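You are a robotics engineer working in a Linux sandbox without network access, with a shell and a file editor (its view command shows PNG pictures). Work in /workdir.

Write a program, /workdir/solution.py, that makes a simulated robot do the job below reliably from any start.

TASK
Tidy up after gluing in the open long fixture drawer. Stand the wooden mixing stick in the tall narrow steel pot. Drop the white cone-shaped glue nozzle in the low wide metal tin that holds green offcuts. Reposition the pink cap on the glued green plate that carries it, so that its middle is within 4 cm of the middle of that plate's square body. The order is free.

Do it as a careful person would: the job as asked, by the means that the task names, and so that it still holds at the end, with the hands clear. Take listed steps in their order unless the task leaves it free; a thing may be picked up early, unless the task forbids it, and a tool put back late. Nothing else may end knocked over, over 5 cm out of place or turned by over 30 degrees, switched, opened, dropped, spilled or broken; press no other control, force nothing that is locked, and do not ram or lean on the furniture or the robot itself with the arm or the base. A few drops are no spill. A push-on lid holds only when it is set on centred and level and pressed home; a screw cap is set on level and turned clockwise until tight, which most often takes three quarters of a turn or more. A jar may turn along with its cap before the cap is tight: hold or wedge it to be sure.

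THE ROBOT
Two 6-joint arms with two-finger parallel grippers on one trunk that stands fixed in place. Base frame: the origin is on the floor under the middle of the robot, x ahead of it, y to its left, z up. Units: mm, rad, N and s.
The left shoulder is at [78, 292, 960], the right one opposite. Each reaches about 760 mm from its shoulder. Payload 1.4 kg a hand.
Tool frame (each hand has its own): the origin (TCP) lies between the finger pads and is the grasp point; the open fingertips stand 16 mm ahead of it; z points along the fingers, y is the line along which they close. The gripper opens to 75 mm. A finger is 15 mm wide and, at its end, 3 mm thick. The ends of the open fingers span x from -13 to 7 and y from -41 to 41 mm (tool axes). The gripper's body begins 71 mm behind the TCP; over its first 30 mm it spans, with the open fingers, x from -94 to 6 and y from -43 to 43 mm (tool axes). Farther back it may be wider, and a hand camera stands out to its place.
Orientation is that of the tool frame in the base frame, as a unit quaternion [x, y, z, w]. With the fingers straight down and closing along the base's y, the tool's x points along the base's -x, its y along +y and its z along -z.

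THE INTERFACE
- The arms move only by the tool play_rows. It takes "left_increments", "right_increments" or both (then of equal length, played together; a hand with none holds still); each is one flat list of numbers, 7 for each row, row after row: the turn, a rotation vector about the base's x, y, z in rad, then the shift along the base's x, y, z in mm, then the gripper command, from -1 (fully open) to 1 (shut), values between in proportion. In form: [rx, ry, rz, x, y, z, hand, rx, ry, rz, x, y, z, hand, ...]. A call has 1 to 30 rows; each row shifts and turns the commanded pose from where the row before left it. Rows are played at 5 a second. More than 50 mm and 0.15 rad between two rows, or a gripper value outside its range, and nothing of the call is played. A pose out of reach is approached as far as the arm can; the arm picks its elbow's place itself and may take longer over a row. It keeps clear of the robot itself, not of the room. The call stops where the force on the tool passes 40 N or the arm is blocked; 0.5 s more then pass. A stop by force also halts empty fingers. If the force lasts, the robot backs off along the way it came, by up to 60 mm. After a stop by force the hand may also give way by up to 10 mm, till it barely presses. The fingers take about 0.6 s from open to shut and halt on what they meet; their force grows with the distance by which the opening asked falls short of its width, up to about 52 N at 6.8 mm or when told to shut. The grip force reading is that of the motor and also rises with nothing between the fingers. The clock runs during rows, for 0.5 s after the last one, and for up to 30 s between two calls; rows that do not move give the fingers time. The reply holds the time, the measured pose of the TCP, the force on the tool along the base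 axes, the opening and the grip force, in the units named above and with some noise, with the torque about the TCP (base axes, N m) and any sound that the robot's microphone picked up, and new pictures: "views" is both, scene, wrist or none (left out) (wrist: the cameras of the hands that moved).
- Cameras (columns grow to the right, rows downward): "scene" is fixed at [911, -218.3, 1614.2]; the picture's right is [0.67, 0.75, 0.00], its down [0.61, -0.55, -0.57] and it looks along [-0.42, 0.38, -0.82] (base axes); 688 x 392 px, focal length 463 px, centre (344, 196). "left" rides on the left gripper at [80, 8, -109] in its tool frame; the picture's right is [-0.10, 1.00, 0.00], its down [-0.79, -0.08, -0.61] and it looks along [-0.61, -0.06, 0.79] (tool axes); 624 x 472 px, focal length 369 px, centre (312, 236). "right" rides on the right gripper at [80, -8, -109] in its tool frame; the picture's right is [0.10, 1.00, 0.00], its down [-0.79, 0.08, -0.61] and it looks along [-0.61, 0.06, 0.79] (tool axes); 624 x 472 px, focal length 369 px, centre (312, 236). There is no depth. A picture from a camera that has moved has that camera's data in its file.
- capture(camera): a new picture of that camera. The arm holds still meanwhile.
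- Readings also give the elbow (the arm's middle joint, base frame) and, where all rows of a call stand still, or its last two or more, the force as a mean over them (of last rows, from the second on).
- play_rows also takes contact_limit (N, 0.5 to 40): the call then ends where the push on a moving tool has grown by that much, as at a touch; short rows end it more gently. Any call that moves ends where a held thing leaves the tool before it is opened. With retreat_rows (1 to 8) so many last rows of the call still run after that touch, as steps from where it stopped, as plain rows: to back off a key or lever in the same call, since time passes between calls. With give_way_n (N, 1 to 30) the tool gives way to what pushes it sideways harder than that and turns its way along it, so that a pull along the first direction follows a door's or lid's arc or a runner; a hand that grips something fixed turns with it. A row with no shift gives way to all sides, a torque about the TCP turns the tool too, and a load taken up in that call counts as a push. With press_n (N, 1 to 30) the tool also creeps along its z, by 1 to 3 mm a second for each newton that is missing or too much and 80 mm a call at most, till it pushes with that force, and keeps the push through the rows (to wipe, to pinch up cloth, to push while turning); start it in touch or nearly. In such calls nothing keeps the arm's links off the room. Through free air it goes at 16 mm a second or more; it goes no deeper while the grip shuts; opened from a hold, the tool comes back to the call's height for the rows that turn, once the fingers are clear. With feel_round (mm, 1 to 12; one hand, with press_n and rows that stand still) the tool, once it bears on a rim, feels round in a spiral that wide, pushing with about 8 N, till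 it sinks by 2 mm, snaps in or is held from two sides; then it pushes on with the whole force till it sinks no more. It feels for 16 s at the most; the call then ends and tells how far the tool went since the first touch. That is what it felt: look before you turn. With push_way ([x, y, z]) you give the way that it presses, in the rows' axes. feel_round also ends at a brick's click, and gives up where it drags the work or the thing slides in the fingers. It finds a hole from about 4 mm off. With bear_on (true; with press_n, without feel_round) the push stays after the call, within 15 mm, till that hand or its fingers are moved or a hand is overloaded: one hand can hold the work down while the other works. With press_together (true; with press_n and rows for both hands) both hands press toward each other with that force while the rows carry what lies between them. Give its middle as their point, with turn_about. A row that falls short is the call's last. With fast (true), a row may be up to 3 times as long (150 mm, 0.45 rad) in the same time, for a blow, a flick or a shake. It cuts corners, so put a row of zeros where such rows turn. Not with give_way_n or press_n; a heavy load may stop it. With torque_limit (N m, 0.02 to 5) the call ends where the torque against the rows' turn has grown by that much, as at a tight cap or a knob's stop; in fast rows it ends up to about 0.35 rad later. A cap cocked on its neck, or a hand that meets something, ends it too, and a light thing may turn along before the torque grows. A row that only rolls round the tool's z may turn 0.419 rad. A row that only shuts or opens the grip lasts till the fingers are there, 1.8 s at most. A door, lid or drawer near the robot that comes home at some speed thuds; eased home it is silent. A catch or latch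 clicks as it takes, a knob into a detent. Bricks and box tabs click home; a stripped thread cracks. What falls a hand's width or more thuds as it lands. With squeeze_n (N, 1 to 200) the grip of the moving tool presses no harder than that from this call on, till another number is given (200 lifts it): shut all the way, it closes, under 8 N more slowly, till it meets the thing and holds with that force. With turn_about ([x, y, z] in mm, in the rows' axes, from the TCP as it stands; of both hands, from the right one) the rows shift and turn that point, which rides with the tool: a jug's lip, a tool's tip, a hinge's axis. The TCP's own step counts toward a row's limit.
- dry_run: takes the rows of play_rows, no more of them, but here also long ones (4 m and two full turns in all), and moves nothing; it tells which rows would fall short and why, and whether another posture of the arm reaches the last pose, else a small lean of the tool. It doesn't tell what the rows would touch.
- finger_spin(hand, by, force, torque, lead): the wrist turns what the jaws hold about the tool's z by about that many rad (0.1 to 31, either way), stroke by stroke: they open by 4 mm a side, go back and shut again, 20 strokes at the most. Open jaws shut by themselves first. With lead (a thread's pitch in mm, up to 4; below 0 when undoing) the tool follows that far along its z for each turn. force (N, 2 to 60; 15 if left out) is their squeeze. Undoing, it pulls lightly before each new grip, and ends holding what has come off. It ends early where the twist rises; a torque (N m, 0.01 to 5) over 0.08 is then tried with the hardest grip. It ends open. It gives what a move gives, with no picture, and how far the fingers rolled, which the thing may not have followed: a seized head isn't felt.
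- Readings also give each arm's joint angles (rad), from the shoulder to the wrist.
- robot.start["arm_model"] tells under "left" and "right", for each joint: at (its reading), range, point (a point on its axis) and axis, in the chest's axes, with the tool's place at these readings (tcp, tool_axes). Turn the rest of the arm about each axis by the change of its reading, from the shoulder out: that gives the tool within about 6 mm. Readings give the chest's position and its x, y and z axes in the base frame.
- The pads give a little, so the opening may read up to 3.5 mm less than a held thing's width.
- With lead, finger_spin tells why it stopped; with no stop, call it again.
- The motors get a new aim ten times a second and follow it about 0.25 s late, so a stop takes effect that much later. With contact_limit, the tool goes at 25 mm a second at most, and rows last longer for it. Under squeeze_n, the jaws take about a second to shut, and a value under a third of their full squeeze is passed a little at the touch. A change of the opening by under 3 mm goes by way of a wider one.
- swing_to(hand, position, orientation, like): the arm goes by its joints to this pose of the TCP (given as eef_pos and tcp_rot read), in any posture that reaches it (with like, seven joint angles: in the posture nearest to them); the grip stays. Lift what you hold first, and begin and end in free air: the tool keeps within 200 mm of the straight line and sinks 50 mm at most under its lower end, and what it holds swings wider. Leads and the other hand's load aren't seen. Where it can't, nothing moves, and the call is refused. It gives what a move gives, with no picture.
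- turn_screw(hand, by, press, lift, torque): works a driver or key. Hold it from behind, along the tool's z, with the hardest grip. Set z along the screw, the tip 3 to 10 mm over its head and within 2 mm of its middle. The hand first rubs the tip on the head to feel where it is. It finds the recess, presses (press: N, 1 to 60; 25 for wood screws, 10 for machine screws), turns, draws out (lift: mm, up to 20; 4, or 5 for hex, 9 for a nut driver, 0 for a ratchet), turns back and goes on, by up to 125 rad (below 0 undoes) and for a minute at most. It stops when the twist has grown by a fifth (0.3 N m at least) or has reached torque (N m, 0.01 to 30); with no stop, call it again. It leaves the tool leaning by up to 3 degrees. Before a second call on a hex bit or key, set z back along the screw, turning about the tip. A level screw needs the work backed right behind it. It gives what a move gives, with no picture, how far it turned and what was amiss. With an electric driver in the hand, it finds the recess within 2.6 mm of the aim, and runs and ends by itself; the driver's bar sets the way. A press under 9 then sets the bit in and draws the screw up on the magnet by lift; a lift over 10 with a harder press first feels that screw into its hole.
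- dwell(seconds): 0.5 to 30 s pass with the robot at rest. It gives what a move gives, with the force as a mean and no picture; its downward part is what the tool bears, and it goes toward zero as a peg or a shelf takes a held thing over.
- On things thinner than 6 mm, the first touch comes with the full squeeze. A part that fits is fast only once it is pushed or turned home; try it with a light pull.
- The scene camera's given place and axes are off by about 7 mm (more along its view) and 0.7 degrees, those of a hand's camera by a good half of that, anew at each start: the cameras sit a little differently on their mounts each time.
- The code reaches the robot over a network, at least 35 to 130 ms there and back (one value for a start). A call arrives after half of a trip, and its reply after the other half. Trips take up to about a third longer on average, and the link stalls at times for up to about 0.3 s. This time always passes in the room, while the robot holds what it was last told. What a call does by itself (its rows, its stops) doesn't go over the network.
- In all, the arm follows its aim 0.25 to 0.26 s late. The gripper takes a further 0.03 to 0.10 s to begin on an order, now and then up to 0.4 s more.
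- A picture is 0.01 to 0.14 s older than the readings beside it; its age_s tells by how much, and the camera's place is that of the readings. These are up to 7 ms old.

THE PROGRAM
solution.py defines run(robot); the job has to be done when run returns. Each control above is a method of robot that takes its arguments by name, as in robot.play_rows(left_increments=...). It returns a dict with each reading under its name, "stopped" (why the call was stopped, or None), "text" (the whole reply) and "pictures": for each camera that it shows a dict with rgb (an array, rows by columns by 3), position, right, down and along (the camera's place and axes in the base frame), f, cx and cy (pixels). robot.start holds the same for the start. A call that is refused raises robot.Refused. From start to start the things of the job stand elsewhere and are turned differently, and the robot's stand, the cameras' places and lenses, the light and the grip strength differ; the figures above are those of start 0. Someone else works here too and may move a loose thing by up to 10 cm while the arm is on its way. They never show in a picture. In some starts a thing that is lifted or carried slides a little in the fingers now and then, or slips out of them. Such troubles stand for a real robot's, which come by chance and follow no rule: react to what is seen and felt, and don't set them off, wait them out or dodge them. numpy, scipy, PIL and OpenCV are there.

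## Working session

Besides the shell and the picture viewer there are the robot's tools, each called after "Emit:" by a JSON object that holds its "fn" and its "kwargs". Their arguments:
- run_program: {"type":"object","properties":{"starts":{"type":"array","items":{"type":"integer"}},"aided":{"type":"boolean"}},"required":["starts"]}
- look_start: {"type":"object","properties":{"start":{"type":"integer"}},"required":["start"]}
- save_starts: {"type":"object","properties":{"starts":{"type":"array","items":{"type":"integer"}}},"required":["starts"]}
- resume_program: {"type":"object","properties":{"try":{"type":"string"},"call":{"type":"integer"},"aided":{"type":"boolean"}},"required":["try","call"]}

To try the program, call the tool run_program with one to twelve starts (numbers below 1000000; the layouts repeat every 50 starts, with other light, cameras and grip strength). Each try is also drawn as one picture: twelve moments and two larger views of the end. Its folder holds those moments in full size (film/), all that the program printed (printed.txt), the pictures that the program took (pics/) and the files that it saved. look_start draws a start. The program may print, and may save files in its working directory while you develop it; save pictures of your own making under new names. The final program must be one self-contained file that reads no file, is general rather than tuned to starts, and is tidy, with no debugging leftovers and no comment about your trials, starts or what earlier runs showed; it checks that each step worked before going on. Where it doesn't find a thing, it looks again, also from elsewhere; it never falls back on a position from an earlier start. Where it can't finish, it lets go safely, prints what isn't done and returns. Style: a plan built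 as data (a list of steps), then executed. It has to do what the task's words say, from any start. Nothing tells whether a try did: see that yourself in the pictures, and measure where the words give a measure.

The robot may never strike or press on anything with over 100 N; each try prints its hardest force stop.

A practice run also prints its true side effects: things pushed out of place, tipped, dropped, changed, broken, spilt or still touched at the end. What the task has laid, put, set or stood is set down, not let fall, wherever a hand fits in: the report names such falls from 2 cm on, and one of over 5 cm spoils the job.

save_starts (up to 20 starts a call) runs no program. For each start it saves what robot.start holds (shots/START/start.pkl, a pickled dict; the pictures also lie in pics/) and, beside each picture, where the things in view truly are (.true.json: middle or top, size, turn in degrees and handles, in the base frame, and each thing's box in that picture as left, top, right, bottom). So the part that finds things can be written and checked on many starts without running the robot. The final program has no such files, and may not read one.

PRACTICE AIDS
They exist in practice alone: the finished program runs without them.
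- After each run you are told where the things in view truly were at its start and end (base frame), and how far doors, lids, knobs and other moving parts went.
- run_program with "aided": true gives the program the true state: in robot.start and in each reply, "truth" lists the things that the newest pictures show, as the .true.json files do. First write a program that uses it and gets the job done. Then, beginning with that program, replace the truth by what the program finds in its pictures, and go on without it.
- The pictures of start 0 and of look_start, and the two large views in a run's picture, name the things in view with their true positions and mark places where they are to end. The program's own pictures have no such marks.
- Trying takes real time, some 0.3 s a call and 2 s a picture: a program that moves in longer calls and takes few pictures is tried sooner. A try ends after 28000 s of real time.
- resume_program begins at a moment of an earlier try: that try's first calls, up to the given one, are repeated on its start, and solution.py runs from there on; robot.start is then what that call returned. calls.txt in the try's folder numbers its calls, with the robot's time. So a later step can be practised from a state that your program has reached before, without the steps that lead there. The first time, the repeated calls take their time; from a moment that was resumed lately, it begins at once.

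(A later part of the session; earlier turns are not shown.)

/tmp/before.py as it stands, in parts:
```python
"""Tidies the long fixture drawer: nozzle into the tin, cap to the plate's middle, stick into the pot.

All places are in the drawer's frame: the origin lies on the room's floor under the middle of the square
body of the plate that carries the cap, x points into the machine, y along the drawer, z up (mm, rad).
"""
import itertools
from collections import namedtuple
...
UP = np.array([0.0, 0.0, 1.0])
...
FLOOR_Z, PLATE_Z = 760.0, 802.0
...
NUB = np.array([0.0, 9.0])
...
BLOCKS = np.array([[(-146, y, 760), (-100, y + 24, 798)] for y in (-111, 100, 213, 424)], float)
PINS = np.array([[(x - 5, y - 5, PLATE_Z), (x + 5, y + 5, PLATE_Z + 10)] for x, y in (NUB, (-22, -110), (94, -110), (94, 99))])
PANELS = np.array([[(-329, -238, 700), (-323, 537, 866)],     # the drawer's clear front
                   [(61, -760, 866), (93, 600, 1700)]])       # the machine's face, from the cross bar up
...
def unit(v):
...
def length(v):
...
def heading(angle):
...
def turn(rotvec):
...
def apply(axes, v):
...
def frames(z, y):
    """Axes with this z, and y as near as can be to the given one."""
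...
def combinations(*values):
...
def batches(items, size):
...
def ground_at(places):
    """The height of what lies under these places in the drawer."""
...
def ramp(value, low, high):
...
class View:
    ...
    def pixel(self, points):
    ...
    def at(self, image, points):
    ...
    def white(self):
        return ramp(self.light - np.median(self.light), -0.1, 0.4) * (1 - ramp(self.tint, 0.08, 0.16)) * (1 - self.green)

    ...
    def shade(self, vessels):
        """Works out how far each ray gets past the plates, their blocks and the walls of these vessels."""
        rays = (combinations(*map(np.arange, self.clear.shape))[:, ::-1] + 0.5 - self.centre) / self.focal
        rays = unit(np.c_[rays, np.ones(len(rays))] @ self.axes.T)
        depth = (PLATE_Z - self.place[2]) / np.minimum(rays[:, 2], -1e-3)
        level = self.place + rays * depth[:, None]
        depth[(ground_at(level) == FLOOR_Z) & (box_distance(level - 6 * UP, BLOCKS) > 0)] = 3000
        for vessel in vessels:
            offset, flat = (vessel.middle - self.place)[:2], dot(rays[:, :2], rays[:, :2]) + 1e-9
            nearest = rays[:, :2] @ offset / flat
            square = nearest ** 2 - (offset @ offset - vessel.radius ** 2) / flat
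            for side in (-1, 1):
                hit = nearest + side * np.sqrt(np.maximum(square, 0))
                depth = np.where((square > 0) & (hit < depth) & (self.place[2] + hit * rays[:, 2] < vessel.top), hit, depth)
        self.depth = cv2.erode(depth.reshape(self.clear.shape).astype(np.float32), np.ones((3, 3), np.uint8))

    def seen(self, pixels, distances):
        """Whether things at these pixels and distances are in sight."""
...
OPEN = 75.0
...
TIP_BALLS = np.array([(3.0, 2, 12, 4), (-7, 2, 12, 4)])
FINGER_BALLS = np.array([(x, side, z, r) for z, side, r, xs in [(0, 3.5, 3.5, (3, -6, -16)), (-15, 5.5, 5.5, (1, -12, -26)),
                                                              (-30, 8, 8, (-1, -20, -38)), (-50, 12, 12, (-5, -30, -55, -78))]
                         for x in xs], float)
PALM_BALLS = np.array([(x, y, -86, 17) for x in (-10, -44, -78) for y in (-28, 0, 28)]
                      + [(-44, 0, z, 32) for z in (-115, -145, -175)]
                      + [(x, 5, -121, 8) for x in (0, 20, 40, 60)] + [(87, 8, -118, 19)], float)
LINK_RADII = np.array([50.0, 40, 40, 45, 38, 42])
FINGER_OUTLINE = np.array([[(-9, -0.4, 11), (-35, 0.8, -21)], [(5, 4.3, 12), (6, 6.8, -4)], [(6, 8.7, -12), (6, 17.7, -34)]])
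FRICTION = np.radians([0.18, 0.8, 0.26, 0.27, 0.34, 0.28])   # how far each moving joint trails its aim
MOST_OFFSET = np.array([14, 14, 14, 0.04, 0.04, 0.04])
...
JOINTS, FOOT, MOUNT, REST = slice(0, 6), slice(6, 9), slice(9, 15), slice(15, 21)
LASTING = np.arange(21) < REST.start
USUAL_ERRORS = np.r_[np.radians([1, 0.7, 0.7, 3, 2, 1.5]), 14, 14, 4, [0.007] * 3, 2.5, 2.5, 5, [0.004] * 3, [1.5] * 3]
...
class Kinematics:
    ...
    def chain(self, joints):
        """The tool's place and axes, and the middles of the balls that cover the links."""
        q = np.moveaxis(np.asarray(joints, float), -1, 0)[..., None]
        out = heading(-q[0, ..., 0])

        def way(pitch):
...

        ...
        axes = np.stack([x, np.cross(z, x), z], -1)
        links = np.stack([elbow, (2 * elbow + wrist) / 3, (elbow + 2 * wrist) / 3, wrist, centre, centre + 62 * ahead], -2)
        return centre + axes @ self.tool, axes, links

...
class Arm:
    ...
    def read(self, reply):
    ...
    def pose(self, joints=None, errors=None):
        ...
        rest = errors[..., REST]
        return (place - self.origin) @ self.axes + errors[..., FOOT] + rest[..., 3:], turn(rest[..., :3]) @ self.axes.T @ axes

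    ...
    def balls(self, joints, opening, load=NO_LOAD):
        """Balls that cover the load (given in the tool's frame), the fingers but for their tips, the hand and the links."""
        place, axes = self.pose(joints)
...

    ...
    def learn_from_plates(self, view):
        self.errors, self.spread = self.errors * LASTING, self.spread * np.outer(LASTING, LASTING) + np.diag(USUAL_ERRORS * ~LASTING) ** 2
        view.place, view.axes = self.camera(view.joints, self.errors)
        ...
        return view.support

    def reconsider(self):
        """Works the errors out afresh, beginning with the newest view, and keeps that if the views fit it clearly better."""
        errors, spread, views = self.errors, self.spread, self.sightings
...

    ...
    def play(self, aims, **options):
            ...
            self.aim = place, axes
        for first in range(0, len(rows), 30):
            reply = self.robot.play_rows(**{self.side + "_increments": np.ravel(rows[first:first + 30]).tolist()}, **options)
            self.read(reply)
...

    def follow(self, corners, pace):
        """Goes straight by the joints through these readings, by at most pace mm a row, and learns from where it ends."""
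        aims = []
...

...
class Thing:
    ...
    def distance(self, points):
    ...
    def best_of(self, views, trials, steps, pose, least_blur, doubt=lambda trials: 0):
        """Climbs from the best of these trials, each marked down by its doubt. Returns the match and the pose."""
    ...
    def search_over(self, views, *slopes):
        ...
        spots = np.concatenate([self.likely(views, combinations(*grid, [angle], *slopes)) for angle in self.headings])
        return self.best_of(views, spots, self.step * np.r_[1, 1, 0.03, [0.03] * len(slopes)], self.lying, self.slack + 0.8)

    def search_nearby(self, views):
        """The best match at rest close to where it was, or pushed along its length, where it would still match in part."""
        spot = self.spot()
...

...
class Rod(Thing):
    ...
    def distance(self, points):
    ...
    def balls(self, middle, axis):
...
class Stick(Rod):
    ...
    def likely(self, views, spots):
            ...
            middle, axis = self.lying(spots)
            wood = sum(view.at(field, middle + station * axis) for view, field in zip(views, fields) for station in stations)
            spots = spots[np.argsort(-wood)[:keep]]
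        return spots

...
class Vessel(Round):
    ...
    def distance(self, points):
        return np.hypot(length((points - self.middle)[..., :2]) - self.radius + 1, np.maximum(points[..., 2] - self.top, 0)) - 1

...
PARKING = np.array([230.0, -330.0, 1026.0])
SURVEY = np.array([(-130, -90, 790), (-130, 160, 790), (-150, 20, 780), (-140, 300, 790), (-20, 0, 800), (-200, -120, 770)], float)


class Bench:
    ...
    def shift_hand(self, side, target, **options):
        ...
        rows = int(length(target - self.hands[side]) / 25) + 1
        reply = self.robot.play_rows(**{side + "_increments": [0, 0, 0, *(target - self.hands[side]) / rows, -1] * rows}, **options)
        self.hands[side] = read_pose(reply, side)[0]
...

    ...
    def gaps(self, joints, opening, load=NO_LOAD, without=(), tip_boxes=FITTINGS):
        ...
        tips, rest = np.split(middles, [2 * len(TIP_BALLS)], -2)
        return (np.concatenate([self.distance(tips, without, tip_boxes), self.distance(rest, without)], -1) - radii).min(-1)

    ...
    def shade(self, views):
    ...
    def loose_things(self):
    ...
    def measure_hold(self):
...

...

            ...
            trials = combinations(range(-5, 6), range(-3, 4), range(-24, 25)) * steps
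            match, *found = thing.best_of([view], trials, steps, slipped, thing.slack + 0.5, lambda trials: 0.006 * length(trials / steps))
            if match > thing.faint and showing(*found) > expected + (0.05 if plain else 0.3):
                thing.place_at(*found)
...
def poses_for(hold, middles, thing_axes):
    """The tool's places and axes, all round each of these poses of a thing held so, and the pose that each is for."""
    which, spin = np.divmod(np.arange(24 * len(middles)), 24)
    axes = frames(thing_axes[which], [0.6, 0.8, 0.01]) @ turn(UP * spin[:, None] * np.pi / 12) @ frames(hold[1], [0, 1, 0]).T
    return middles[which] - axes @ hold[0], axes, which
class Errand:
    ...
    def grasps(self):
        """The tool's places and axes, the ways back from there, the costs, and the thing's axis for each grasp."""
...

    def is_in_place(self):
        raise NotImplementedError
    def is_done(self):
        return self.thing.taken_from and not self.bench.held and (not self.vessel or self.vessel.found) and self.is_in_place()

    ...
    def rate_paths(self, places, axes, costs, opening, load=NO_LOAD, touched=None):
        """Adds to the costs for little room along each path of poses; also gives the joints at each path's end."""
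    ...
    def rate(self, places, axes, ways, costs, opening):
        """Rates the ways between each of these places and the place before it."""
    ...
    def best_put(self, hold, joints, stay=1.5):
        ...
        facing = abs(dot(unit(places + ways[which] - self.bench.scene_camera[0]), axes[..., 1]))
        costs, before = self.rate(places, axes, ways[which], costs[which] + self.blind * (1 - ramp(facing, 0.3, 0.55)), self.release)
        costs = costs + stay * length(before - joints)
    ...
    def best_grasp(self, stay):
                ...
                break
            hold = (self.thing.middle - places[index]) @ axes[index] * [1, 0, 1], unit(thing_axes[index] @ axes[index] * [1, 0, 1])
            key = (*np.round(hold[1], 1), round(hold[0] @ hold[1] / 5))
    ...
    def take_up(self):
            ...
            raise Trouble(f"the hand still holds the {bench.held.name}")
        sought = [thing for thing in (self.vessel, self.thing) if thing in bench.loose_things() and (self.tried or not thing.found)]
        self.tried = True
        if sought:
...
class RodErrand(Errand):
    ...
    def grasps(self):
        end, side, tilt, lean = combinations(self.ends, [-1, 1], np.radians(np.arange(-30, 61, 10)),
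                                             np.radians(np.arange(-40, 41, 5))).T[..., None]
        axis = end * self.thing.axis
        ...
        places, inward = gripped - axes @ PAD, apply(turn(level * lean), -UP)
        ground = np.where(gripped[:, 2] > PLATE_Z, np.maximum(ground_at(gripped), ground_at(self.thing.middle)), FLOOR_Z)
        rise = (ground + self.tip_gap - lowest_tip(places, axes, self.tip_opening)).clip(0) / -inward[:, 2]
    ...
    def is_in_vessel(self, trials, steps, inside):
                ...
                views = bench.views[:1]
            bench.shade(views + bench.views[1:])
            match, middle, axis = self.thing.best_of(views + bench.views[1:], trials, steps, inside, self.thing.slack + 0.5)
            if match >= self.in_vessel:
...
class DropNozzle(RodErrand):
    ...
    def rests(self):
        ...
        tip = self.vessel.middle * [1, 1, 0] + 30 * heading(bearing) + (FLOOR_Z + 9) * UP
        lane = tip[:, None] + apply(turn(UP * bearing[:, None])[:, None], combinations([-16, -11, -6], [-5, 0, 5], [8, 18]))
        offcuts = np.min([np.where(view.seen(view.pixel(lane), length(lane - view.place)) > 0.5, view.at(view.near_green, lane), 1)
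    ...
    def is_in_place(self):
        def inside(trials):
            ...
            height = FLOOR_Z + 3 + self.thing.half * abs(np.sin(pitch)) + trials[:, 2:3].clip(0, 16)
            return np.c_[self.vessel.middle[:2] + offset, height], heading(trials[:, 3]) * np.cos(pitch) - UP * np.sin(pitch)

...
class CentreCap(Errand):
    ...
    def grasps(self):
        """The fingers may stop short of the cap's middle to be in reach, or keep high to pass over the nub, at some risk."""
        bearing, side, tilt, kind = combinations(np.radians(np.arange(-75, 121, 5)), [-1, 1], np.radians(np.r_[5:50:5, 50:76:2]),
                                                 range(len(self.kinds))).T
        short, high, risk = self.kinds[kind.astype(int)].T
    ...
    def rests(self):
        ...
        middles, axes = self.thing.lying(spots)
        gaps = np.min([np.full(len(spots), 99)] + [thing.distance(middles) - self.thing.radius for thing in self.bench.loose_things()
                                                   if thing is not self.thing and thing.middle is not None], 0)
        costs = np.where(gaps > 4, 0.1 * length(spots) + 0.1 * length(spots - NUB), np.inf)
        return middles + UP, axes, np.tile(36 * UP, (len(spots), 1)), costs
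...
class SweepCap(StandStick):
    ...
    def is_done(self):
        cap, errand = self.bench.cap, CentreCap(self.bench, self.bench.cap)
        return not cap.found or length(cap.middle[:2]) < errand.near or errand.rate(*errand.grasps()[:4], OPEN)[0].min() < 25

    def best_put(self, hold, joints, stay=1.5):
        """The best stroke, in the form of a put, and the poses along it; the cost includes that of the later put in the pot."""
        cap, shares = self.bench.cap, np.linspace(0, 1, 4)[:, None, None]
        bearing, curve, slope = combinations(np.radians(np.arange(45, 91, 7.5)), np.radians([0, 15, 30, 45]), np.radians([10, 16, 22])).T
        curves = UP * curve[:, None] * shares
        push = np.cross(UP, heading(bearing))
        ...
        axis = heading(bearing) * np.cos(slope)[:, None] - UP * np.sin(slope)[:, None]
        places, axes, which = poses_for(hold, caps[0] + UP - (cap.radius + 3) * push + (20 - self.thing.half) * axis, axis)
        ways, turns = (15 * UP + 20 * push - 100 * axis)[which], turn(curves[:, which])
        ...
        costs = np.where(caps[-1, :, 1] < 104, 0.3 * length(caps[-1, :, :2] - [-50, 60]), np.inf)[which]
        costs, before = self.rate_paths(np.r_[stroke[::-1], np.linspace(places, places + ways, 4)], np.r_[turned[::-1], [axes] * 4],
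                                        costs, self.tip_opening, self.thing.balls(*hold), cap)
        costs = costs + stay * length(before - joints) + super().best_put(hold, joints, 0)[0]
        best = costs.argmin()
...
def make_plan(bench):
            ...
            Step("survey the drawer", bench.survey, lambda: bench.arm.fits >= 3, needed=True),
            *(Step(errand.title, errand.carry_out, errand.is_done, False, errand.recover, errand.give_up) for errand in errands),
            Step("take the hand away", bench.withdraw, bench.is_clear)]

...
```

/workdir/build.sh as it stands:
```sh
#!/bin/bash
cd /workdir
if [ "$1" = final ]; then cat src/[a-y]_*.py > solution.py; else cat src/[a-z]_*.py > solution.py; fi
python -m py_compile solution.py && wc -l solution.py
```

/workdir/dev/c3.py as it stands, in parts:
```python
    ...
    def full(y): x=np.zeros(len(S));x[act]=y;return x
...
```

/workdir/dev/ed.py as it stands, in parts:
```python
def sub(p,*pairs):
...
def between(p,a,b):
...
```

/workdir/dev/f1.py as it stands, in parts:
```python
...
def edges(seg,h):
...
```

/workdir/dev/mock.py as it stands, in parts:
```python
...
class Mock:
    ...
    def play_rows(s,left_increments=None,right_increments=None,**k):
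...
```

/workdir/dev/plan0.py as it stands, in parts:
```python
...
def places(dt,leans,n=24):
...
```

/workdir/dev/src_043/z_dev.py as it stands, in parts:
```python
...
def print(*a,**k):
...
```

```bash
cd /workdir/dev && python - <<'Q'
from ed import *
sub('a_head.py',
('''"""Tidies the long fixture drawer: nozzle into the tin, cap to the plate's middle, stick into the pot.
''','''"""Tidies the long fixture drawer: nozzle into the tin, cap to the plate's middle, stick into the pot.

The scene camera finds the drawer; the left hand's camera finds the things and corrects the arm's readings
by the plates' edges. Each step of the plan is checked in new pictures, and tried again where it did not hold.
A cap that stands beyond the fingers' reach is first swept nearer with the stick.
'''),
("PLATE_Z + 10)] for x, y in (NUB,","PLATE_Z + 10)]\n                 for x, y in (NUB,"))
sub('b_view.py',
("        return ramp(self.light - np.median(self.light), -0.1, 0.4) * (1 - ramp(self.tint, 0.08, 0.16)) * (1 - self.green)",
 "        bright = ramp(self.light - np.median(self.light), -0.1, 0.4)\n        return bright * (1 - ramp(self.tint, 0.08, 0.16)) * (1 - self.green)"),
("                depth = np.where((square > 0) & (hit < depth) & (self.place[2] + hit * rays[:, 2] < vessel.top), hit, depth)",
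 "                on_wall = (square > 0) & (self.place[2] + hit * rays[:, 2] < vessel.top)\n                depth = np.where(on_wall & (hit < depth), hit, depth)"))
sub('c_arm.py',
(between('c_arm.py',"FINGER_BALLS = ","PALM_BALLS = "),
'''FINGER_BALLS = np.array([(x, side, z, r)
                         for z, side, r, xs in [(0, 3.5, 3.5, (3, -6, -16)), (-15, 5.5, 5.5, (1, -12, -26)),
                                                (-30, 8, 8, (-1, -20, -38)), (-50, 12, 12, (-5, -30, -55, -78))]
                         for x in xs], float)
'''),
("(6, 6.8, -4)], [(6, 8.7","(6, 6.8, -4)],\n                           [(6, 8.7"),
("(elbow + 2 * wrist) / 3, wrist, centre,","(elbow + 2 * wrist) / 3,\n                          wrist, centre,"),
("        return (place - self.origin) @ self.axes + errors[..., FOOT] + rest[..., 3:], turn(rest[..., :3]) @ self.axes.T @ axes",
 "        return ((place - self.origin) @ self.axes + errors[..., FOOT] + rest[..., 3:],\n                turn(rest[..., :3]) @ self.axes.T @ axes)"),
("Balls that cover the load (given in the tool's frame), the fingers but for their tips, the hand and the links.",
 "Balls that cover the load (in the tool's frame), the fingers but for their tips, the hand and the links."),
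("        self.errors, self.spread = self.errors * LASTING, self.spread * np.outer(LASTING, LASTING) + np.diag(USUAL_ERRORS * ~LASTING) ** 2",
 "        self.errors = self.errors * LASTING\n        self.spread = self.spread * np.outer(LASTING, LASTING) + np.diag(USUAL_ERRORS * ~LASTING) ** 2"),
("Works the errors out afresh, beginning with the newest view, and keeps that if the views fit it clearly better.",
 "Works the errors out afresh, from the newest view on, and keeps that if the views fit it clearly better."),
('''        for first in range(0, len(rows), 30):
            reply = self.robot.play_rows(**{self.side + "_increments": np.ravel(rows[first:first + 30]).tolist()}, **options)''',
'''        for batch in batches(rows, 30):
            reply = self.robot.play_rows(**{self.side + "_increments": np.ravel(batch).tolist()}, **options)'''),
("Goes straight by the joints through these readings, by at most pace mm a row, and learns from where it ends.",
 "Goes straight by the joints through these readings, at most pace mm a row, and learns from where it ends."))
sub('d_things.py',
("        return self.best_of(views, spots, self.step * np.r_[1, 1, 0.03, [0.03] * len(slopes)], self.lying, self.slack + 0.8)",
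 "        steps = self.step * np.r_[1, 1, 0.03, [0.03] * len(slopes)]\n        return self.best_of(views, spots, steps, self.lying, self.slack + 0.8)"),
("The best match at rest close to where it was, or pushed along its length, where it would still match in part.",
 "The best match at rest close to where it was, or pushed along its length, where it still matches in part."),
("middle + station * axis) for view, field in zip","middle + station * axis)\n                       for view, field in zip"),
("        return np.hypot(length((points - self.middle)[..., :2]) - self.radius + 1, np.maximum(points[..., 2] - self.top, 0)) - 1",
 "        beside = length((points - self.middle)[..., :2]) - self.radius + 1\n        return np.hypot(beside, np.maximum(points[..., 2] - self.top, 0)) - 1"))
sub('e_bench.py',
("(-140, 300, 790), (-20, 0, 800)","(-140, 300, 790),\n                   (-20, 0, 800)"),
('''        reply = self.robot.play_rows(**{side + "_increments": [0, 0, 0, *(target - self.hands[side]) / rows, -1] * rows}, **options)''',
 '''        row = [0, 0, 0, *(target - self.hands[side]) / rows, -1]
        reply = self.robot.play_rows(**{side + "_increments": row * rows}, **options)'''),
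("        return (np.concatenate([self.distance(tips, without, tip_boxes), self.distance(rest, without)], -1) - radii).min(-1)",
 "        distances = np.concatenate([self.distance(tips, without, tip_boxes), self.distance(rest, without)], -1)\n        return (distances - radii).min(-1)"),
("thing.slack + 0.5, lambda trials: 0.006","thing.slack + 0.5,\n                                          lambda trials: 0.006"))
sub('f_errands.py',
("    axes = frames(thing_axes[which], [0.6, 0.8, 0.01]) @ turn(UP * spin[:, None] * np.pi / 12) @ frames(hold[1], [0, 1, 0]).T",
 "    spins = turn(UP * spin[:, None] * np.pi / 12)\n    axes = frames(thing_axes[which], [0.6, 0.8, 0.01]) @ spins @ frames(hold[1], [0, 1, 0]).T"),
("        return self.thing.taken_from and not self.bench.held and (not self.vessel or self.vessel.found) and self.is_in_place()",
 "        let_go = self.thing.taken_from and not self.bench.held\n        return let_go and (not self.vessel or self.vessel.found) and self.is_in_place()"),
("        costs, before = self.rate(places, axes, ways[which], costs[which] + self.blind * (1 - ramp(facing, 0.3, 0.55)), self.release)",
 "        costs = costs[which] + self.blind * (1 - ramp(facing, 0.3, 0.55))\n        costs, before = self.rate(places, axes, ways[which], costs, self.release)"),
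("            hold = (self.thing.middle - places[index]) @ axes[index] * [1, 0, 1], unit(thing_axes[index] @ axes[index] * [1, 0, 1])",
 "            hold = ((self.thing.middle - places[index]) @ axes[index] * [1, 0, 1],\n                    unit(thing_axes[index] @ axes[index] * [1, 0, 1]))"),
("(self.vessel, self.thing) if thing in bench","(self.vessel, self.thing)\n                  if thing in bench"),
("        ground = np.where(gripped[:, 2] > PLATE_Z, np.maximum(ground_at(gripped), ground_at(self.thing.middle)), FLOOR_Z)",
 "        highest = np.maximum(ground_at(gripped), ground_at(self.thing.middle))\n        ground = np.where(gripped[:, 2] > PLATE_Z, highest, FLOOR_Z)"),
('''            bench.shade(views + bench.views[1:])
            match, middle, axis = self.thing.best_of(views + bench.views[1:], trials''',
'''            all_views = views + bench.views[1:]
            bench.shade(all_views)
            match, middle, axis = self.thing.best_of(all_views, trials'''),
(between('f_errands.py',"        lane = tip","    def is_in_place"),
'''        across = combinations([-16, -11, -6], [-5, 0, 5], [8, 18])
        lane = tip[:, None] + apply(turn(UP * bearing[:, None])[:, None], across)
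        offcuts = np.min([np.where(view.seen(view.pixel(lane), length(lane - view.place)) > 0.5,
                                   view.at(view.near_green, lane), 1) for view in self.vessel.views], 0)
        costs = 12 * (pitch - 0.7) + 12 * offcuts.mean(1)
        return tip - self.thing.half * axis, axis, np.tile(62 * UP, (len(pitch), 1)), costs

'''),
("            return np.c_[self.vessel.middle[:2] + offset, height], heading(trials[:, 3]) * np.cos(pitch) - UP * np.sin(pitch)",
 "            axis = heading(trials[:, 3]) * np.cos(pitch) - UP * np.sin(pitch)\n            return np.c_[self.vessel.middle[:2] + offset, height], axis"),
("The fingers may stop short of the cap's middle to be in reach, or keep high to pass over the nub, at some risk.",
 "At some risk, the fingers may stop short of the cap's middle to reach it, or keep high to pass the nub."),
("[-1, 1], np.radians(np.r_[5:50:5, 50:76:2]),\n                                                 range(len","[-1, 1],\n                                                 np.radians(np.r_[5:50:5, 50:76:2]), range(len"),
(between('f_errands.py',"        gaps = np.min([np.full(len(spots), 99)]","        costs = np.where(gaps > 4"),
'''        others = [thing for thing in self.bench.loose_things() if thing is not self.thing and thing.middle is not None]
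        gaps = np.min([np.full(len(spots), 99)] + [thing.distance(middles) - self.thing.radius for thing in others], 0)
'''),
("        return not cap.found or length(cap.middle[:2]) < errand.near or errand.rate(*errand.grasps()[:4], OPEN)[0].min() < 25",
 "        return (not cap.found or length(cap.middle[:2]) < errand.near\n                or errand.rate(*errand.grasps()[:4], OPEN)[0].min() < 25)"),
("The best stroke, in the form of a put, and the poses along it; the cost includes that of the later put in the pot.",
 "The best stroke, as a put, and the poses along it; the cost includes that of the later put in the pot."),
("np.radians([0, 15, 30, 45]), np.radians([10, 16, 22])","np.radians([0, 15, 30, 45]),\n                                             np.radians([10, 16, 22])"),
("        places, axes, which = poses_for(hold, caps[0] + UP - (cap.radius + 3) * push + (20 - self.thing.half) * axis, axis)",
 "        middles = caps[0] + UP - (cap.radius + 3) * push + (20 - self.thing.half) * axis\n        places, axes, which = poses_for(hold, middles, axis)"),
(between('f_errands.py',"        costs, before = self.rate_paths(np.r_[stroke[::-1]","        costs = costs + stay * length(before - joints) + super()"),
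'''        path = np.r_[stroke[::-1], np.linspace(places, places + ways, 4)], np.r_[turned[::-1], [axes] * 4]
        costs, before = self.rate_paths(*path, costs, self.tip_opening, self.thing.balls(*hold), cap)
'''))
sub('g_plan.py',("errand.give_up) for errand in errands),","errand.give_up)\n              for errand in errands),"))
Q
cd ..; ./build.sh final; awk 'length>120{print FILENAME":"FNR":"$0}' src/[a-y]_*.py
python - <<'Q'
import ast,difflib
a,b=(ast.unparse(ast.parse(open(f).read())).split('\n') for f in('/tmp/before.py','/workdir/solution.py'))
for l in difflib.unified_diff(a,b,lineterm='',n=0):
    if l[0] in '+-' and '"""' not in l: print(l.strip()[:1],l[1:].strip()[:170])
Q
```

```text
1577 solution.py
- --
+ ++
+ 
+ The scene camera finds the drawer; the left hand's camera finds the things and corrects the arm's readings
+ by the plates' edges. Each step of the plan is checked in new pictures, and tried again where it did not hold.
+ A cap that stands beyond the fingers' reach is first swept nearer with the stick.
- return ramp(self.light - np.median(self.light), -0.1, 0.4) * (1 - ramp(self.tint, 0.08, 0.16)) * (1 - self.green)
+ bright = ramp(self.light - np.median(self.light), -0.1, 0.4)
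+ return bright * (1 - ramp(self.tint, 0.08, 0.16)) * (1 - self.green)
- depth = np.where((square > 0) & (hit < depth) & (self.place[2] + hit * rays[:, 2] < vessel.top), hit, depth)
+ on_wall = (square > 0) & (self.place[2] + hit * rays[:, 2] < vessel.top)
+ depth = np.where(on_wall & (hit < depth), hit, depth)
- self.errors, self.spread = (self.errors * LASTING, self.spread * np.outer(LASTING, LASTING) + np.diag(USUAL_ERRORS * ~LASTING) ** 2)
+ self.errors = self.errors * LASTING
+ self.spread = self.spread * np.outer(LASTING, LASTING) + np.diag(USUAL_ERRORS * ~LASTING) ** 2
- for first in range(0, len(rows), 30):
- reply = self.robot.play_rows(**{self.side + '_increments': np.ravel(rows[first:first + 30]).tolist()}, **options)
+ for batch in batches(rows, 30):
+ reply = self.robot.play_rows(**{self.side + '_increments': np.ravel(batch).tolist()}, **options)
- return self.best_of(views, spots, self.step * np.r_[1, 1, 0.03, [0.03] * len(slopes)], self.lying, self.slack + 0.8)
+ steps = self.step * np.r_[1, 1, 0.03, [0.03] * len(slopes)]
+ return self.best_of(views, spots, steps, self.lying, self.slack + 0.8)
- return np.hypot(length((points - self.middle)[..., :2]) - self.radius + 1, np.maximum(points[..., 2] - self.top, 0)) - 1
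+ beside = length((points - self.middle)[..., :2]) - self.radius + 1
+ return np.hypot(beside, np.maximum(points[..., 2] - self.top, 0)) - 1
- reply = self.robot.play_rows(**{side + '_increments': [0, 0, 0, *(target - self.hands[side]) / rows, -1] * rows}, **options)
+ row = [0, 0, 0, *(target - self.hands[side]) / rows, -1]
+ reply = self.robot.play_rows(**{side + '_increments': row * rows}, **options)
- return (np.concatenate([self.distance(tips, without, tip_boxes), self.distance(rest, without)], -1) - radii).min(-1)
+ distances = np.concatenate([self.distance(tips, without, tip_boxes), self.distance(rest, without)], -1)
+ return (distances - radii).min(-1)
- axes = frames(thing_axes[which], [0.6, 0.8, 0.01]) @ turn(UP * spin[:, None] * np.pi / 12) @ frames(hold[1], [0, 1, 0]).T
+ spins = turn(UP * spin[:, None] * np.pi / 12)
+ axes = frames(thing_axes[which], [0.6, 0.8, 0.01]) @ spins @ frames(hold[1], [0, 1, 0]).T
- return self.thing.taken_from and (not self.bench.held) and (not self.vessel or self.vessel.found) and self.is_in_place()
+ let_go = self.thing.taken_from and (not self.bench.held)
+ return let_go and (not self.vessel or self.vessel.found) and self.is_in_place()
- costs, before = self.rate(places, axes, ways[which], costs[which] + self.blind * (1 - ramp(facing, 0.3, 0.55)), self.release)
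+ costs = costs[which] + self.blind * (1 - ramp(facing, 0.3, 0.55))
+ costs, before = self.rate(places, axes, ways[which], costs, self.release)
- ground = np.where(gripped[:, 2] > PLATE_Z, np.maximum(ground_at(gripped), ground_at(self.thing.middle)), FLOOR_Z)
+ highest = np.maximum(ground_at(gripped), ground_at(self.thing.middle))
+ ground = np.where(gripped[:, 2] > PLATE_Z, highest, FLOOR_Z)
- bench.shade(views + bench.views[1:])
- match, middle, axis = self.thing.best_of(views + bench.views[1:], trials, steps, inside, self.thing.slack + 0.5)
+ all_views = views + bench.views[1:]
+ bench.shade(all_views)
+ match, middle, axis = self.thing.best_of(all_views, trials, steps, inside, self.thing.slack + 0.5)
- lane = tip[:, None] + apply(turn(UP * bearing[:, None])[:, None], combinations([-16, -11, -6], [-5, 0, 5], [8, 18]))
+ across = combinations([-16, -11, -6], [-5, 0, 5], [8, 18])
+ lane = tip[:, None] + apply(turn(UP * bearing[:, None])[:, None], across)
- return (tip - self.thing.half * axis, axis, np.tile(62 * UP, (len(pitch), 1)), 12 * (pitch - 0.7) + 12 * offcuts.mean(1))
+ costs = 12 * (pitch - 0.7) + 12 * offcuts.mean(1)
+ return (tip - self.thing.half * axis, axis, np.tile(62 * UP, (len(pitch), 1)), costs)
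- return (np.c_[self.vessel.middle[:2] + offset, height], heading(trials[:, 3]) * np.cos(pitch) - UP * np.sin(pitch))
+ axis = heading(trials[:, 3]) * np.cos(pitch) - UP * np.sin(pitch)
+ return (np.c_[self.vessel.middle[:2] + offset, height], axis)
- gaps = np.min([np.full(len(spots), 99)] + [thing.distance(middles) - self.thing.radius for thing in self.bench.loose_things() if thing is not self.thing and thing.middle 
+ others = [thing for thing in self.bench.loose_things() if thing is not self.thing and thing.middle is not None]
+ gaps = np.min([np.full(len(spots), 99)] + [thing.distance(middles) - self.thing.radius for thing in others], 0)
- places, axes, which = poses_for(hold, caps[0] + UP - (cap.radius + 3) * push + (20 - self.thing.half) * axis, axis)
+ middles = caps[0] + UP - (cap.radius + 3) * push + (20 - self.thing.half) * axis
+ places, axes, which = poses_for(hold, middles, axis)
- costs, before = self.rate_paths(np.r_[stroke[::-1], np.linspace(places, places + ways, 4)], np.r_[turned[::-1], [axes] * 4], costs, self.tip_opening, self.thing.balls(*ho
+ path = (np.r_[stroke[::-1], np.linspace(places, places + ways, 4)], np.r_[turned[::-1], [axes] * 4])
+ costs, before = self.rate_paths(*path, costs, self.tip_opening, self.thing.balls(*hold), cap)
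```

```bash
cd /workdir/dev && export OMP_NUM_THREADS=1 OPENBLAS_NUM_THREADS=1; (python mock.py 1 13 > /tmp/a.txt 2>&1 &  python sw2.py 23 > /tmp/b.txt 2>&1; wait); cat /tmp/a.txt /tmp/b.txt; cd ..; ./build.sh final; grep -c "_FORCE\|pickle\|truth" solution.py; md5sum solution.py; rm -rf dev/src_045; cp -r src dev/src_045
```

```text
1 | zle 15/49 12/53 | cap 12/32 13/25 | ick 5/30 28/35 y0.6
13 | zle 16/100 14/161 | cap 15/95 16/74 | ick 10/45 31/53 y0.5
st 23 (38, 85) hover [ -19. -100.  867.] free 11.5 last free 3.3 fails 0 gap 6 room 24 cost 21 4s
st 23 (33, 62) hover [ -47. -114.  869.] free 21.7 last free 4.1 fails 0 gap 7 room 23 cost 15 4s
st 23 (45, 75) hover [ -12. -110.  867.] free 6.4 last free 3.3 fails 0 gap 6 room 20 cost 22 4s
1577 solution.py
0
aa39020b81e3264d0ccb391d24b55812  solution.py
```

Emit:
{"fn": "run_program", "kwargs": {"starts": [40,41,42,43,44], "aided": false}}

```text
start 40: the program ran to its end; ended at 226 s after 82 calls; force stops 0; side effects: none; picture: runs/045_start40/film.png
truly, at the start (base frame, mm): mixing stick middle [517.0, -15.0, 808.0], turned -45.0 degrees; stick pot middle [426.0, 47.0, 797.0], turned -42.0 degrees; glue nozzle middle [480.0, 125.0, 767.0], turned -45.0 degrees; scrap tin middle [566.0, 218.0, 785.0], turned -24.0 degrees; pink cap middle [653.0, 97.0, 815.0], turned -45.0 degrees; glued right-hand green plate middle [619.0, -23.0, 805.0], turned -45.0 degrees; short fixture drawer middle [520.0, -533.0, 750.0], slid to 0.0 (shut 0.0, open 420.0); sprue offcut middle [552.0, 208.0, 779.0], turned -24.0 degrees; sprue offcut middle [564.0, 236.0, 779.0], turned -24.0 degrees; sprue offcut middle [583.0, 211.0, 779.0], turned -24.0 degrees; glued left-hand green plate middle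 [629.0, -606.0, 805.0], turned -45.0 degrees
truly, at the end (base frame, mm): mixing stick middle [443.0, 50.0, 831.0], turned 98.0 degrees; stick pot middle [426.0, 47.0, 797.0], turned -42.0 degrees; glue nozzle middle [560.0, 218.0, 790.0], turned -40.0 degrees; scrap tin middle [566.0, 218.0, 785.0], turned -24.0 degrees; pink cap middle [652.0, 4.0, 815.0], turned -79.0 degrees; glued right-hand green plate middle [620.0, -23.0, 805.0], turned -45.0 degrees; sprue offcut middle [552.0, 208.0, 779.0], turned -24.0 degrees; sprue offcut middle [583.0, 211.0, 779.0], turned -24.0 degrees; long fixture drawer middle [662.0, 209.0, 752.0], slid to 420.0 (shut 0.0, open 420.0); short fixture drawer middle [520.0, -533.0, 750.0], slid to 0.0 (shut 0.0, open 420.0); glued left-hand green plate middle [629.0, -606.0, 805.0], turned -45.0 degrees
truly, parts that move: short fixture drawer slides from 0 (shut) to 420 (open) mm: 0 at the start, 0 to 0 on the way, 0 at the end; long fixture drawer slides from 0 (shut) to 420 (open) mm: 420 at the start, 420 to 420 on the way, 420 at the end
all done

start 41: the program ran to its end; ended at 316 s after 108 calls; force stops 0; side effects: none; picture: runs/045_start41/film.png
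truly, at the start (base frame, mm): mixing stick middle [482.0, 20.0, 808.0], turned -45.0 degrees; stick pot middle [364.0, 25.0, 797.0], turned -74.0 degrees; glue nozzle middle [445.0, 160.0, 767.0], turned -45.0 degrees; scrap tin middle [607.0, 321.0, 785.0], turned 25.0 degrees; pink cap middle [618.0, 132.0, 815.0], turned -45.0 degrees; glued right-hand green plate middle [583.0, 13.0, 805.0], turned -45.0 degrees; short fixture drawer middle [485.0, -498.0, 750.0], slid to 0.0 (shut 0.0, open 420.0); glued left-hand green plate middle [594.0, -571.0, 805.0], turned -45.0 degrees; sprue offcut middle [592.0, 331.0, 779.0], turned 25.0 degrees; sprue offcut middle [605.0, 303.0, 779.0], turned 25.0 degrees; sprue offcut middle [623.0, 329.0, 779.0], turned 25.0 degrees; long fixture drawer middle [627.0, 244.0, 752.0], slid to 420.0 (shut 0.0, open 420.0)
truly, at the end (base frame, mm): mixing stick middle [357.0, 10.0, 832.0], turned -47.0 degrees; stick pot middle [364.0, 25.0, 797.0], turned -74.0 degrees; glue nozzle middle [607.0, 317.0, 789.0], turned -66.0 degrees; scrap tin middle [607.0, 321.0, 785.0], turned 25.0 degrees; pink cap middle [618.0, 40.0, 815.0], turned -106.0 degrees; glued right-hand green plate middle [584.0, 13.0, 805.0], turned -45.0 degrees; long fixture drawer middle [627.0, 244.0, 752.0], slid to 419.8 (shut 0.0, open 420.0); sprue offcut middle [605.0, 303.0, 779.0], turned 25.0 degrees; sprue offcut middle [592.0, 331.0, 779.0], turned 25.0 degrees; sprue offcut middle [623.0, 328.0, 779.0], turned 25.0 degrees; short fixture drawer middle [485.0, -498.0, 750.0], slid to 0.0 (shut 0.0, open 420.0); glued left-hand green plate middle [594.0, -571.0, 805.0], turned -45.0 degrees; glued left-hand green plate middle [878.0, 307.0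, 805.0], turned -45.0 degrees
truly, parts that move: short fixture drawer slides from 0 (shut) to 420 (open) mm: 0 at the start, 0 to 0 on the way, 0 at the end; long fixture drawer slides from 0 (shut) to 420 (open) mm: 420 at the start, 419.8 to 420 on the way, 419.8 at the end
set the pink cap on the plate's middle: stopped in row 5 (left hand): the held thing left the tool; the commanded pose is now the measured one
all done

start 42: the program ran to its end; ended at 280 s after 93 calls; force stops 0; side effects: none; picture: runs/045_start42/film.png
truly, at the start (base frame, mm): mixing stick middle [588.0, -15.0, 808.0], turned -45.0 degrees; stick pot middle [431.0, 24.0, 797.0], turned 16.0 degrees; glue nozzle middle [551.0, 125.0, 767.0], turned -45.0 degrees; scrap tin middle [764.0, 325.0, 785.0], turned -56.0 degrees; pink cap middle [724.0, 97.0, 815.0], turned -45.0 degrees; glued right-hand green plate middle [689.0, -23.0, 805.0], turned -45.0 degrees; short fixture drawer middle [591.0, -533.0, 750.0], slid to 0.0 (shut 0.0, open 420.0)
truly, at the end (base frame, mm): mixing stick middle [439.0, 5.0, 836.0], turned 109.0 degrees; stick pot middle [431.0, 24.0, 797.0], turned 16.0 degrees; glue nozzle middle [759.0, 327.0, 790.0], turned -141.0 degrees; scrap tin middle [764.0, 325.0, 785.0], turned -56.0 degrees; pink cap middle [720.0, 13.0, 815.0], turned -42.0 degrees; glued right-hand green plate middle [690.0, -23.0, 805.0], turned -45.0 degrees; long fixture drawer middle [733.0, 209.0, 752.0], slid to 420.0 (shut 0.0, open 420.0); sprue offcut middle [746.0, 323.0, 779.0], turned -56.0 degrees; sprue offcut middle [774.0, 310.0, 779.0], turned -56.0 degrees; glued left-hand green plate middle [984.0, 272.0, 805.0], turned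 -45.0 degrees; short fixture drawer middle [591.0, -533.0, 750.0], slid to 0.0 (shut 0.0, open 420.0)
truly, parts that move: short fixture drawer slides from 0 (shut) to 420 (open) mm: 0 at the start, 0 to 0 on the way, 0 at the end; long fixture drawer slides from 0 (shut) to 420 (open) mm: 420 at the start, 420 to 420 on the way, 420 at the end
all done

start 43: the program ran to its end; ended at 258 s after 89 calls; force stops 0; side effects: none; picture: runs/045_start43/film.png
truly, at the start (base frame, mm): mixing stick middle [482.0, 20.0, 808.0], turned -45.0 degrees; stick pot middle [350.0, 74.0, 797.0], turned 34.0 degrees; glue nozzle middle [445.0, 160.0, 767.0], turned -45.0 degrees; scrap tin middle [573.0, 287.0, 785.0], turned 40.0 degrees; pink cap middle [618.0, 132.0, 815.0], turned -45.0 degrees; glued right-hand green plate middle [583.0, 13.0, 805.0], turned -45.0 degrees; short fixture drawer middle [485.0, -498.0, 750.0], slid to 0.0 (shut 0.0, open 420.0); glued left-hand green plate middle [594.0, -571.0, 805.0], turned -45.0 degrees; sprue offcut middle [556.0, 293.0, 779.0], turned 40.0 degrees; sprue offcut middle [576.0, 269.0, 779.0], turned 40.0 degrees; sprue offcut middle [587.0, 299.0, 779.0], turned 40.0 degrees; long fixture drawer middle [627.0, 244.0, 752.0], slid to 420.0 (shut 0.0, open 420.0)
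truly, at the end (base frame, mm): mixing stick middle [363.0, 86.0, 831.0], turned -44.0 degrees; stick pot middle [350.0, 74.0, 797.0], turned 34.0 degrees; glue nozzle middle [572.0, 287.0, 789.0], turned -39.0 degrees; scrap tin middle [573.0, 287.0, 785.0], turned 40.0 degrees; pink cap middle [615.0, 38.0, 815.0], turned -36.0 degrees; glued right-hand green plate middle [584.0, 12.0, 805.0], turned -45.0 degrees; sprue offcut middle [556.0, 293.0, 779.0], turned 40.0 degrees; long fixture drawer middle [627.0, 244.0, 752.0], slid to 420.0 (shut 0.0, open 420.0); short fixture drawer middle [485.0, -498.0, 750.0], slid to 0.0 (shut 0.0, open 420.0); glued left-hand green plate middle [594.0, -571.0, 805.0], turned -45.0 degrees; glued left-hand green plate middle [878.0, 307.0, 805.0], turned -45.0 degrees
truly, parts that move: short fixture drawer slides from 0 (shut) to 420 (open) mm: 0 at the start, 0 to 0 on the way, 0 at the end; long fixture drawer slides from 0 (shut) to 420 (open) mm: 420 at the start, 420 to 420 on the way, 420 at the end
all done

start 44: the program ran to its end; ended at 279 s after 98 calls; force stops 0; side effects: none; picture: runs/045_start44/film.png
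truly, at the start (base frame, mm): mixing stick middle [517.0, -15.0, 808.0], turned -45.0 degrees; stick pot middle [400.0, 25.0, 797.0], turned 166.0 degrees; glue nozzle middle [480.0, 125.0, 767.0], turned -45.0 degrees; scrap tin middle [646.0, 302.0, 785.0], turned 133.0 degrees; pink cap middle [653.0, 97.0, 815.0], turned -45.0 degrees; glued right-hand green plate middle [619.0, -23.0, 805.0], turned -45.0 degrees; short fixture drawer middle [520.0, -533.0, 750.0], slid to 0.0 (shut 0.0, open 420.0); rubber stamp middle [194.0, -640.0, 799.0], turned -40.0 degrees; sprue offcut middle [633.0, 315.0, 779.0], turned 133.0 degrees; sprue offcut middle [641.0, 285.0, 779.0], turned 133.0 degrees; sprue offcut middle [663.0, 306.0, 779.0], turned 133.0 degrees; long fixture drawer middle [662.0, 209.0, 752.0], slid to 420.0 (shut 0.0, open 420.0); glued left-hand green plate middle [629.0, -606.0, 805.0], turned -45.0 degrees
truly, at the end (base frame, mm): mixing stick middle [391.0, 10.0, 831.0], turned -33.0 degrees; stick pot middle [400.0, 25.0, 797.0], turned 166.0 degrees; glue nozzle middle [644.0, 306.0, 790.0], turned -89.0 degrees; scrap tin middle [646.0, 302.0, 785.0], turned 133.0 degrees; pink cap middle [650.0, 4.0, 815.0], turned -33.0 degrees; glued right-hand green plate middle [619.0, -23.0, 805.0], turned -45.0 degrees; long fixture drawer middle [662.0, 209.0, 752.0], slid to 420.0 (shut 0.0, open 420.0); sprue offcut middle [641.0, 285.0, 779.0], turned 133.0 degrees; short fixture drawer middle [520.0, -533.0, 750.0], slid to 0.0 (shut 0.0, open 420.0); rubber stamp middle [194.0, -640.0, 799.0], turned -40.0 degrees; glued left-hand green plate middle [913.0, 272.0, 805.0], turned -45.0 degrees; glued left-hand green plate middle [629.0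, -606.0, 805.0], turned -45.0 degrees
truly, parts that move: short fixture drawer slides from 0 (shut) to 420 (open) mm: 0 at the start, 0 to 0 on the way, 0 at the end; long fixture drawer slides from 0 (shut) to 420 (open) mm: 420 at the start, 420 to 420 on the way, 420 at the end
all done
```

Emit:
{"fn": "run_program", "kwargs": {"starts": [45,46,47,48,49], "aided": false}}

```text
start 45: the program ran to its end; ended at 249 s after 88 calls; force stops 0; side effects: none; picture: runs/046_start45/film.png
truly, at the start (base frame, mm): mixing stick middle [552.0, -50.0, 808.0], turned -45.0 degrees; stick pot middle [421.0, -31.0, 797.0], turned 41.0 degrees; glue nozzle middle [516.0, 89.0, 767.0], turned -45.0 degrees; scrap tin middle [668.0, 229.0, 785.0], turned 111.0 degrees; pink cap middle [688.0, 61.0, 815.0], turned -45.0 degrees; glued right-hand green plate middle [654.0, -58.0, 805.0], turned -45.0 degrees; rubber stamp middle [230.0, -675.0, 799.0], turned -40.0 degrees; short fixture drawer middle [556.0, -568.0, 750.0], slid to 0.0 (shut 0.0, open 420.0); ink pad middle [297.0, -771.0, 768.0], turned -45.0 degrees
truly, at the end (base frame, mm): mixing stick middle [404.0, -32.0, 831.0], turned 2.0 degrees; stick pot middle [421.0, -31.0, 797.0], turned 41.0 degrees; glue nozzle middle [667.0, 229.0, 789.0], turned -79.0 degrees; scrap tin middle [668.0, 229.0, 785.0], turned 111.0 degrees; pink cap middle [673.0, -14.0, 815.0], turned -44.0 degrees; glued right-hand green plate middle [655.0, -58.0, 805.0], turned -45.0 degrees; sprue offcut middle [656.0, 215.0, 779.0], turned 111.0 degrees; long fixture drawer middle [697.0, 173.0, 752.0], slid to 420.0 (shut 0.0, open 420.0); sprue offcut middle [685.0, 226.0, 779.0],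 turned 111.0 degrees; sprue offcut middle [661.0, 246.0, 779.0], turned 111.0 degrees; rubber stamp middle [230.0, -675.0, 799.0], turned -40.0 degrees; glued left-hand green plate middle [948.0, 236.0, 805.0], turned -45.0 degrees; short fixture drawer middle [556.0, -568.0, 750.0], slid to 0.0 (shut 0.0, open 420.0); ink pad middle [297.0, -771.0, 768.0], turned -45.0 degrees
truly, parts that move: short fixture drawer slides from 0 (shut) to 420 (open) mm: 0 at the start, 0 to 0 on the way, 0 at the end; long fixture drawer slides from 0 (shut) to 420 (open) mm: 420 at the start, 420 to 420 on the way, 420 at the end
all done

start 46: the program ran to its end; ended at 285 s after 92 calls; force stops 0; side effects: none; picture: runs/046_start46/film.png
truly, at the start (base frame, mm): mixing stick middle [552.0, 20.0, 808.0], turned -45.0 degrees; stick pot middle [408.0, 66.0, 797.0], turned 143.0 degrees; glue nozzle middle [516.0, 160.0, 767.0], turned -45.0 degrees; scrap tin middle [703.0, 342.0, 785.0], turned 176.0 degrees; pink cap middle [688.0, 132.0, 815.0], turned -45.0 degrees; glued right-hand green plate middle [654.0, 13.0, 805.0], turned -45.0 degrees; short fixture drawer middle [556.0, -498.0, 750.0], slid to 0.0 (shut 0.0, open 420.0); glued left-hand green plate middle [665.0, -571.0, 805.0], turned -45.0 degrees
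truly, at the end (base frame, mm): mixing stick middle [411.0, 67.0, 839.0], turned 97.0 degrees; stick pot middle [408.0, 66.0, 797.0], turned 143.0 degrees; glue nozzle middle [705.0, 349.0, 791.0], turned -123.0 degrees; scrap tin middle [703.0, 342.0, 785.0], turned 176.0 degrees; pink cap middle [689.0, 37.0, 815.0], turned -44.0 degrees; glued right-hand green plate middle [655.0, 13.0, 805.0], turned -45.0 degrees; long fixture drawer middle [697.0, 244.0, 752.0], slid to 420.0 (shut 0.0, open 420.0); sprue offcut middle [711.0, 326.0, 779.0], turned 176.0 degrees; sprue offcut middle [685.0, 343.0, 779.0], turned 176.0 degrees; sprue offcut middle [713.0, 357.0, 779.0], turned 176.0 degrees; short fixture drawer middle [556.0, -498.0, 750.0], slid to 0.0 (shut 0.0, open 420.0); glued left-hand green plate middle [948.0, 307.0, 805.0], turned -45.0 degrees; glued left-hand green plate middle [665.0, -571.0, 805.0], turned -45.0 degrees
truly, parts that move: short fixture drawer slides from 0 (shut) to 420 (open) mm: 0 at the start, 0 to 0 on the way, 0 at the end; long fixture drawer slides from 0 (shut) to 420 (open) mm: 420 at the start, 420 to 420 on the way, 420 at the end
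all done

start 47: the program ran to its end; ended at 321 s after 102 calls; force stops 0; side effects: none; picture: runs/046_start47/film.png
truly, at the start (base frame, mm): mixing stick middle [552.0, -50.0, 808.0], turned -45.0 degrees; stick pot middle [419.0, -30.0, 797.0], turned -30.0 degrees; glue nozzle middle [516.0, 89.0, 767.0], turned -45.0 degrees; scrap tin middle [662.0, 216.0, 785.0], turned 167.0 degrees; pink cap middle [688.0, 61.0, 815.0], turned -45.0 degrees; glued right-hand green plate middle [654.0, -58.0, 805.0], turned -45.0 degrees
truly, at the end (base frame, mm): mixing stick middle [418.0, -29.0, 839.0], turned -22.0 degrees; stick pot middle [419.0, -30.0, 797.0], turned -30.0 degrees; glue nozzle middle [657.0, 217.0, 789.0], turned -163.0 degrees; scrap tin middle [662.0, 216.0, 785.0], turned 167.0 degrees; pink cap middle [686.0, -31.0, 815.0], turned -49.0 degrees; glued right-hand green plate middle [655.0, -58.0, 805.0], turned -45.0 degrees; sprue offcut middle [667.0, 199.0, 779.0], turned 167.0 degrees; sprue offcut middle [645.0, 220.0, 779.0], turned 167.0 degrees; long fixture drawer middle [698.0, 173.0, 752.0], slid to 419.7 (shut 0.0, open 420.0); sprue offcut middle [674.0, 229.0, 779.0], turned 167.0 degrees; glued left-hand green plate middle [948.0, 236.0, 805.0], turned -45.0 degrees; rubber stamp middle [230.0, -675.0, 799.0], turned -40.0 degrees
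truly, parts that move: long fixture drawer slides from 0 (shut) to 420 (open) mm: 420 at the start, 419.7 to 420 on the way, 419.7 at the end
all done

start 48: the program ran to its end; ended at 256 s after 92 calls; force stops 0; side effects: none; picture: runs/046_start48/film.png
truly, at the start (base frame, mm): mixing stick middle [552.0, -50.0, 808.0], turned -45.0 degrees; stick pot middle [409.0, 7.0, 797.0], turned -176.0 degrees; glue nozzle middle [516.0, 89.0, 767.0], turned -45.0 degrees; scrap tin middle [643.0, 204.0, 785.0], turned -15.0 degrees; pink cap middle [688.0, 61.0, 815.0], turned -45.0 degrees; glued right-hand green plate middle [654.0, -58.0, 805.0], turned -45.0 degrees; sprue offcut middle [630.0, 191.0, 779.0], turned -15.0 degrees; sprue offcut middle [638.0, 222.0, 779.0], turned -15.0 degrees; sprue offcut middle [660.0, 200.0, 779.0], turned -15.0 degrees
truly, at the end (base frame, mm): mixing stick middle [404.0, -10.0, 831.0], turned -21.0 degrees; stick pot middle [409.0, 7.0, 797.0], turned -176.0 degrees; glue nozzle middle [641.0, 207.0, 789.0], turned -113.0 degrees; scrap tin middle [642.0, 204.0, 785.0], turned -15.0 degrees; pink cap middle [679.0, -25.0, 815.0], turned -44.0 degrees; glued right-hand green plate middle [654.0, -58.0, 805.0], turned -45.0 degrees; sprue offcut middle [629.0, 191.0, 779.0], turned -15.0 degrees; sprue offcut middle [659.0, 200.0, 779.0], turned -15.0 degrees; sprue offcut middle [637.0, 222.0, 779.0], turned -15.0 degrees; long fixture drawer middle [697.0, 173.0, 752.0], slid to 420.0 (shut 0.0, open 420.0); glued left-hand green plate middle [948.0, 236.0, 805.0], turned -45.0 degrees; rubber stamp middle [230.0, -675.0, 799.0], turned -40.0 degrees
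truly, parts that move: long fixture drawer slides from 0 (shut) to 420 (open) mm: 420 at the start, 420 to 420 on the way, 420 at the end
all done

start 49: the program ran to its end; ended at 254 s after 93 calls; force stops 0; side effects: none; picture: runs/046_start49/film.png
truly, at the start (base frame, mm): mixing stick middle [517.0, -15.0, 808.0], turned -45.0 degrees; stick pot middle [395.0, 22.0, 797.0], turned 29.0 degrees; glue nozzle middle [480.0, 125.0, 767.0], turned -45.0 degrees; scrap tin middle [648.0, 266.0, 785.0], turned 123.0 degrees; pink cap middle [653.0, 97.0, 815.0], turned -45.0 degrees; glued right-hand green plate middle [619.0, -23.0, 805.0], turned -45.0 degrees; sprue offcut middle [641.0, 250.0, 779.0], turned 123.0 degrees
truly, at the end (base frame, mm): mixing stick middle [387.0, 7.0, 831.0], turned -32.0 degrees; stick pot middle [395.0, 22.0, 797.0], turned 29.0 degrees; glue nozzle middle [647.0, 264.0, 789.0], turned -98.0 degrees; scrap tin middle [648.0, 266.0, 785.0], turned 123.0 degrees; pink cap middle [653.0, 4.0, 815.0], turned -35.0 degrees; glued right-hand green plate middle [620.0, -23.0, 805.0], turned -45.0 degrees; sprue offcut middle [641.0, 250.0, 779.0], turned 123.0 degrees; long fixture drawer middle [662.0, 209.0, 752.0], slid to 420.0 (shut 0.0, open 420.0); glued left-hand green plate middle [913.0, 272.0, 805.0], turned -45.0 degrees; short fixture drawer middle [520.0, -533.0, 750.0], slid to 0.0 (shut 0.0, open 420.0)
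truly, parts that move: short fixture drawer slides from 0 (shut) to 420 (open) mm: 0 at the start, 0 to 0 on the way, 0 at the end; long fixture drawer slides from 0 (shut) to 420 (open) mm: 420 at the start, 420 to 420 on the way, 420 at the end
all done
```

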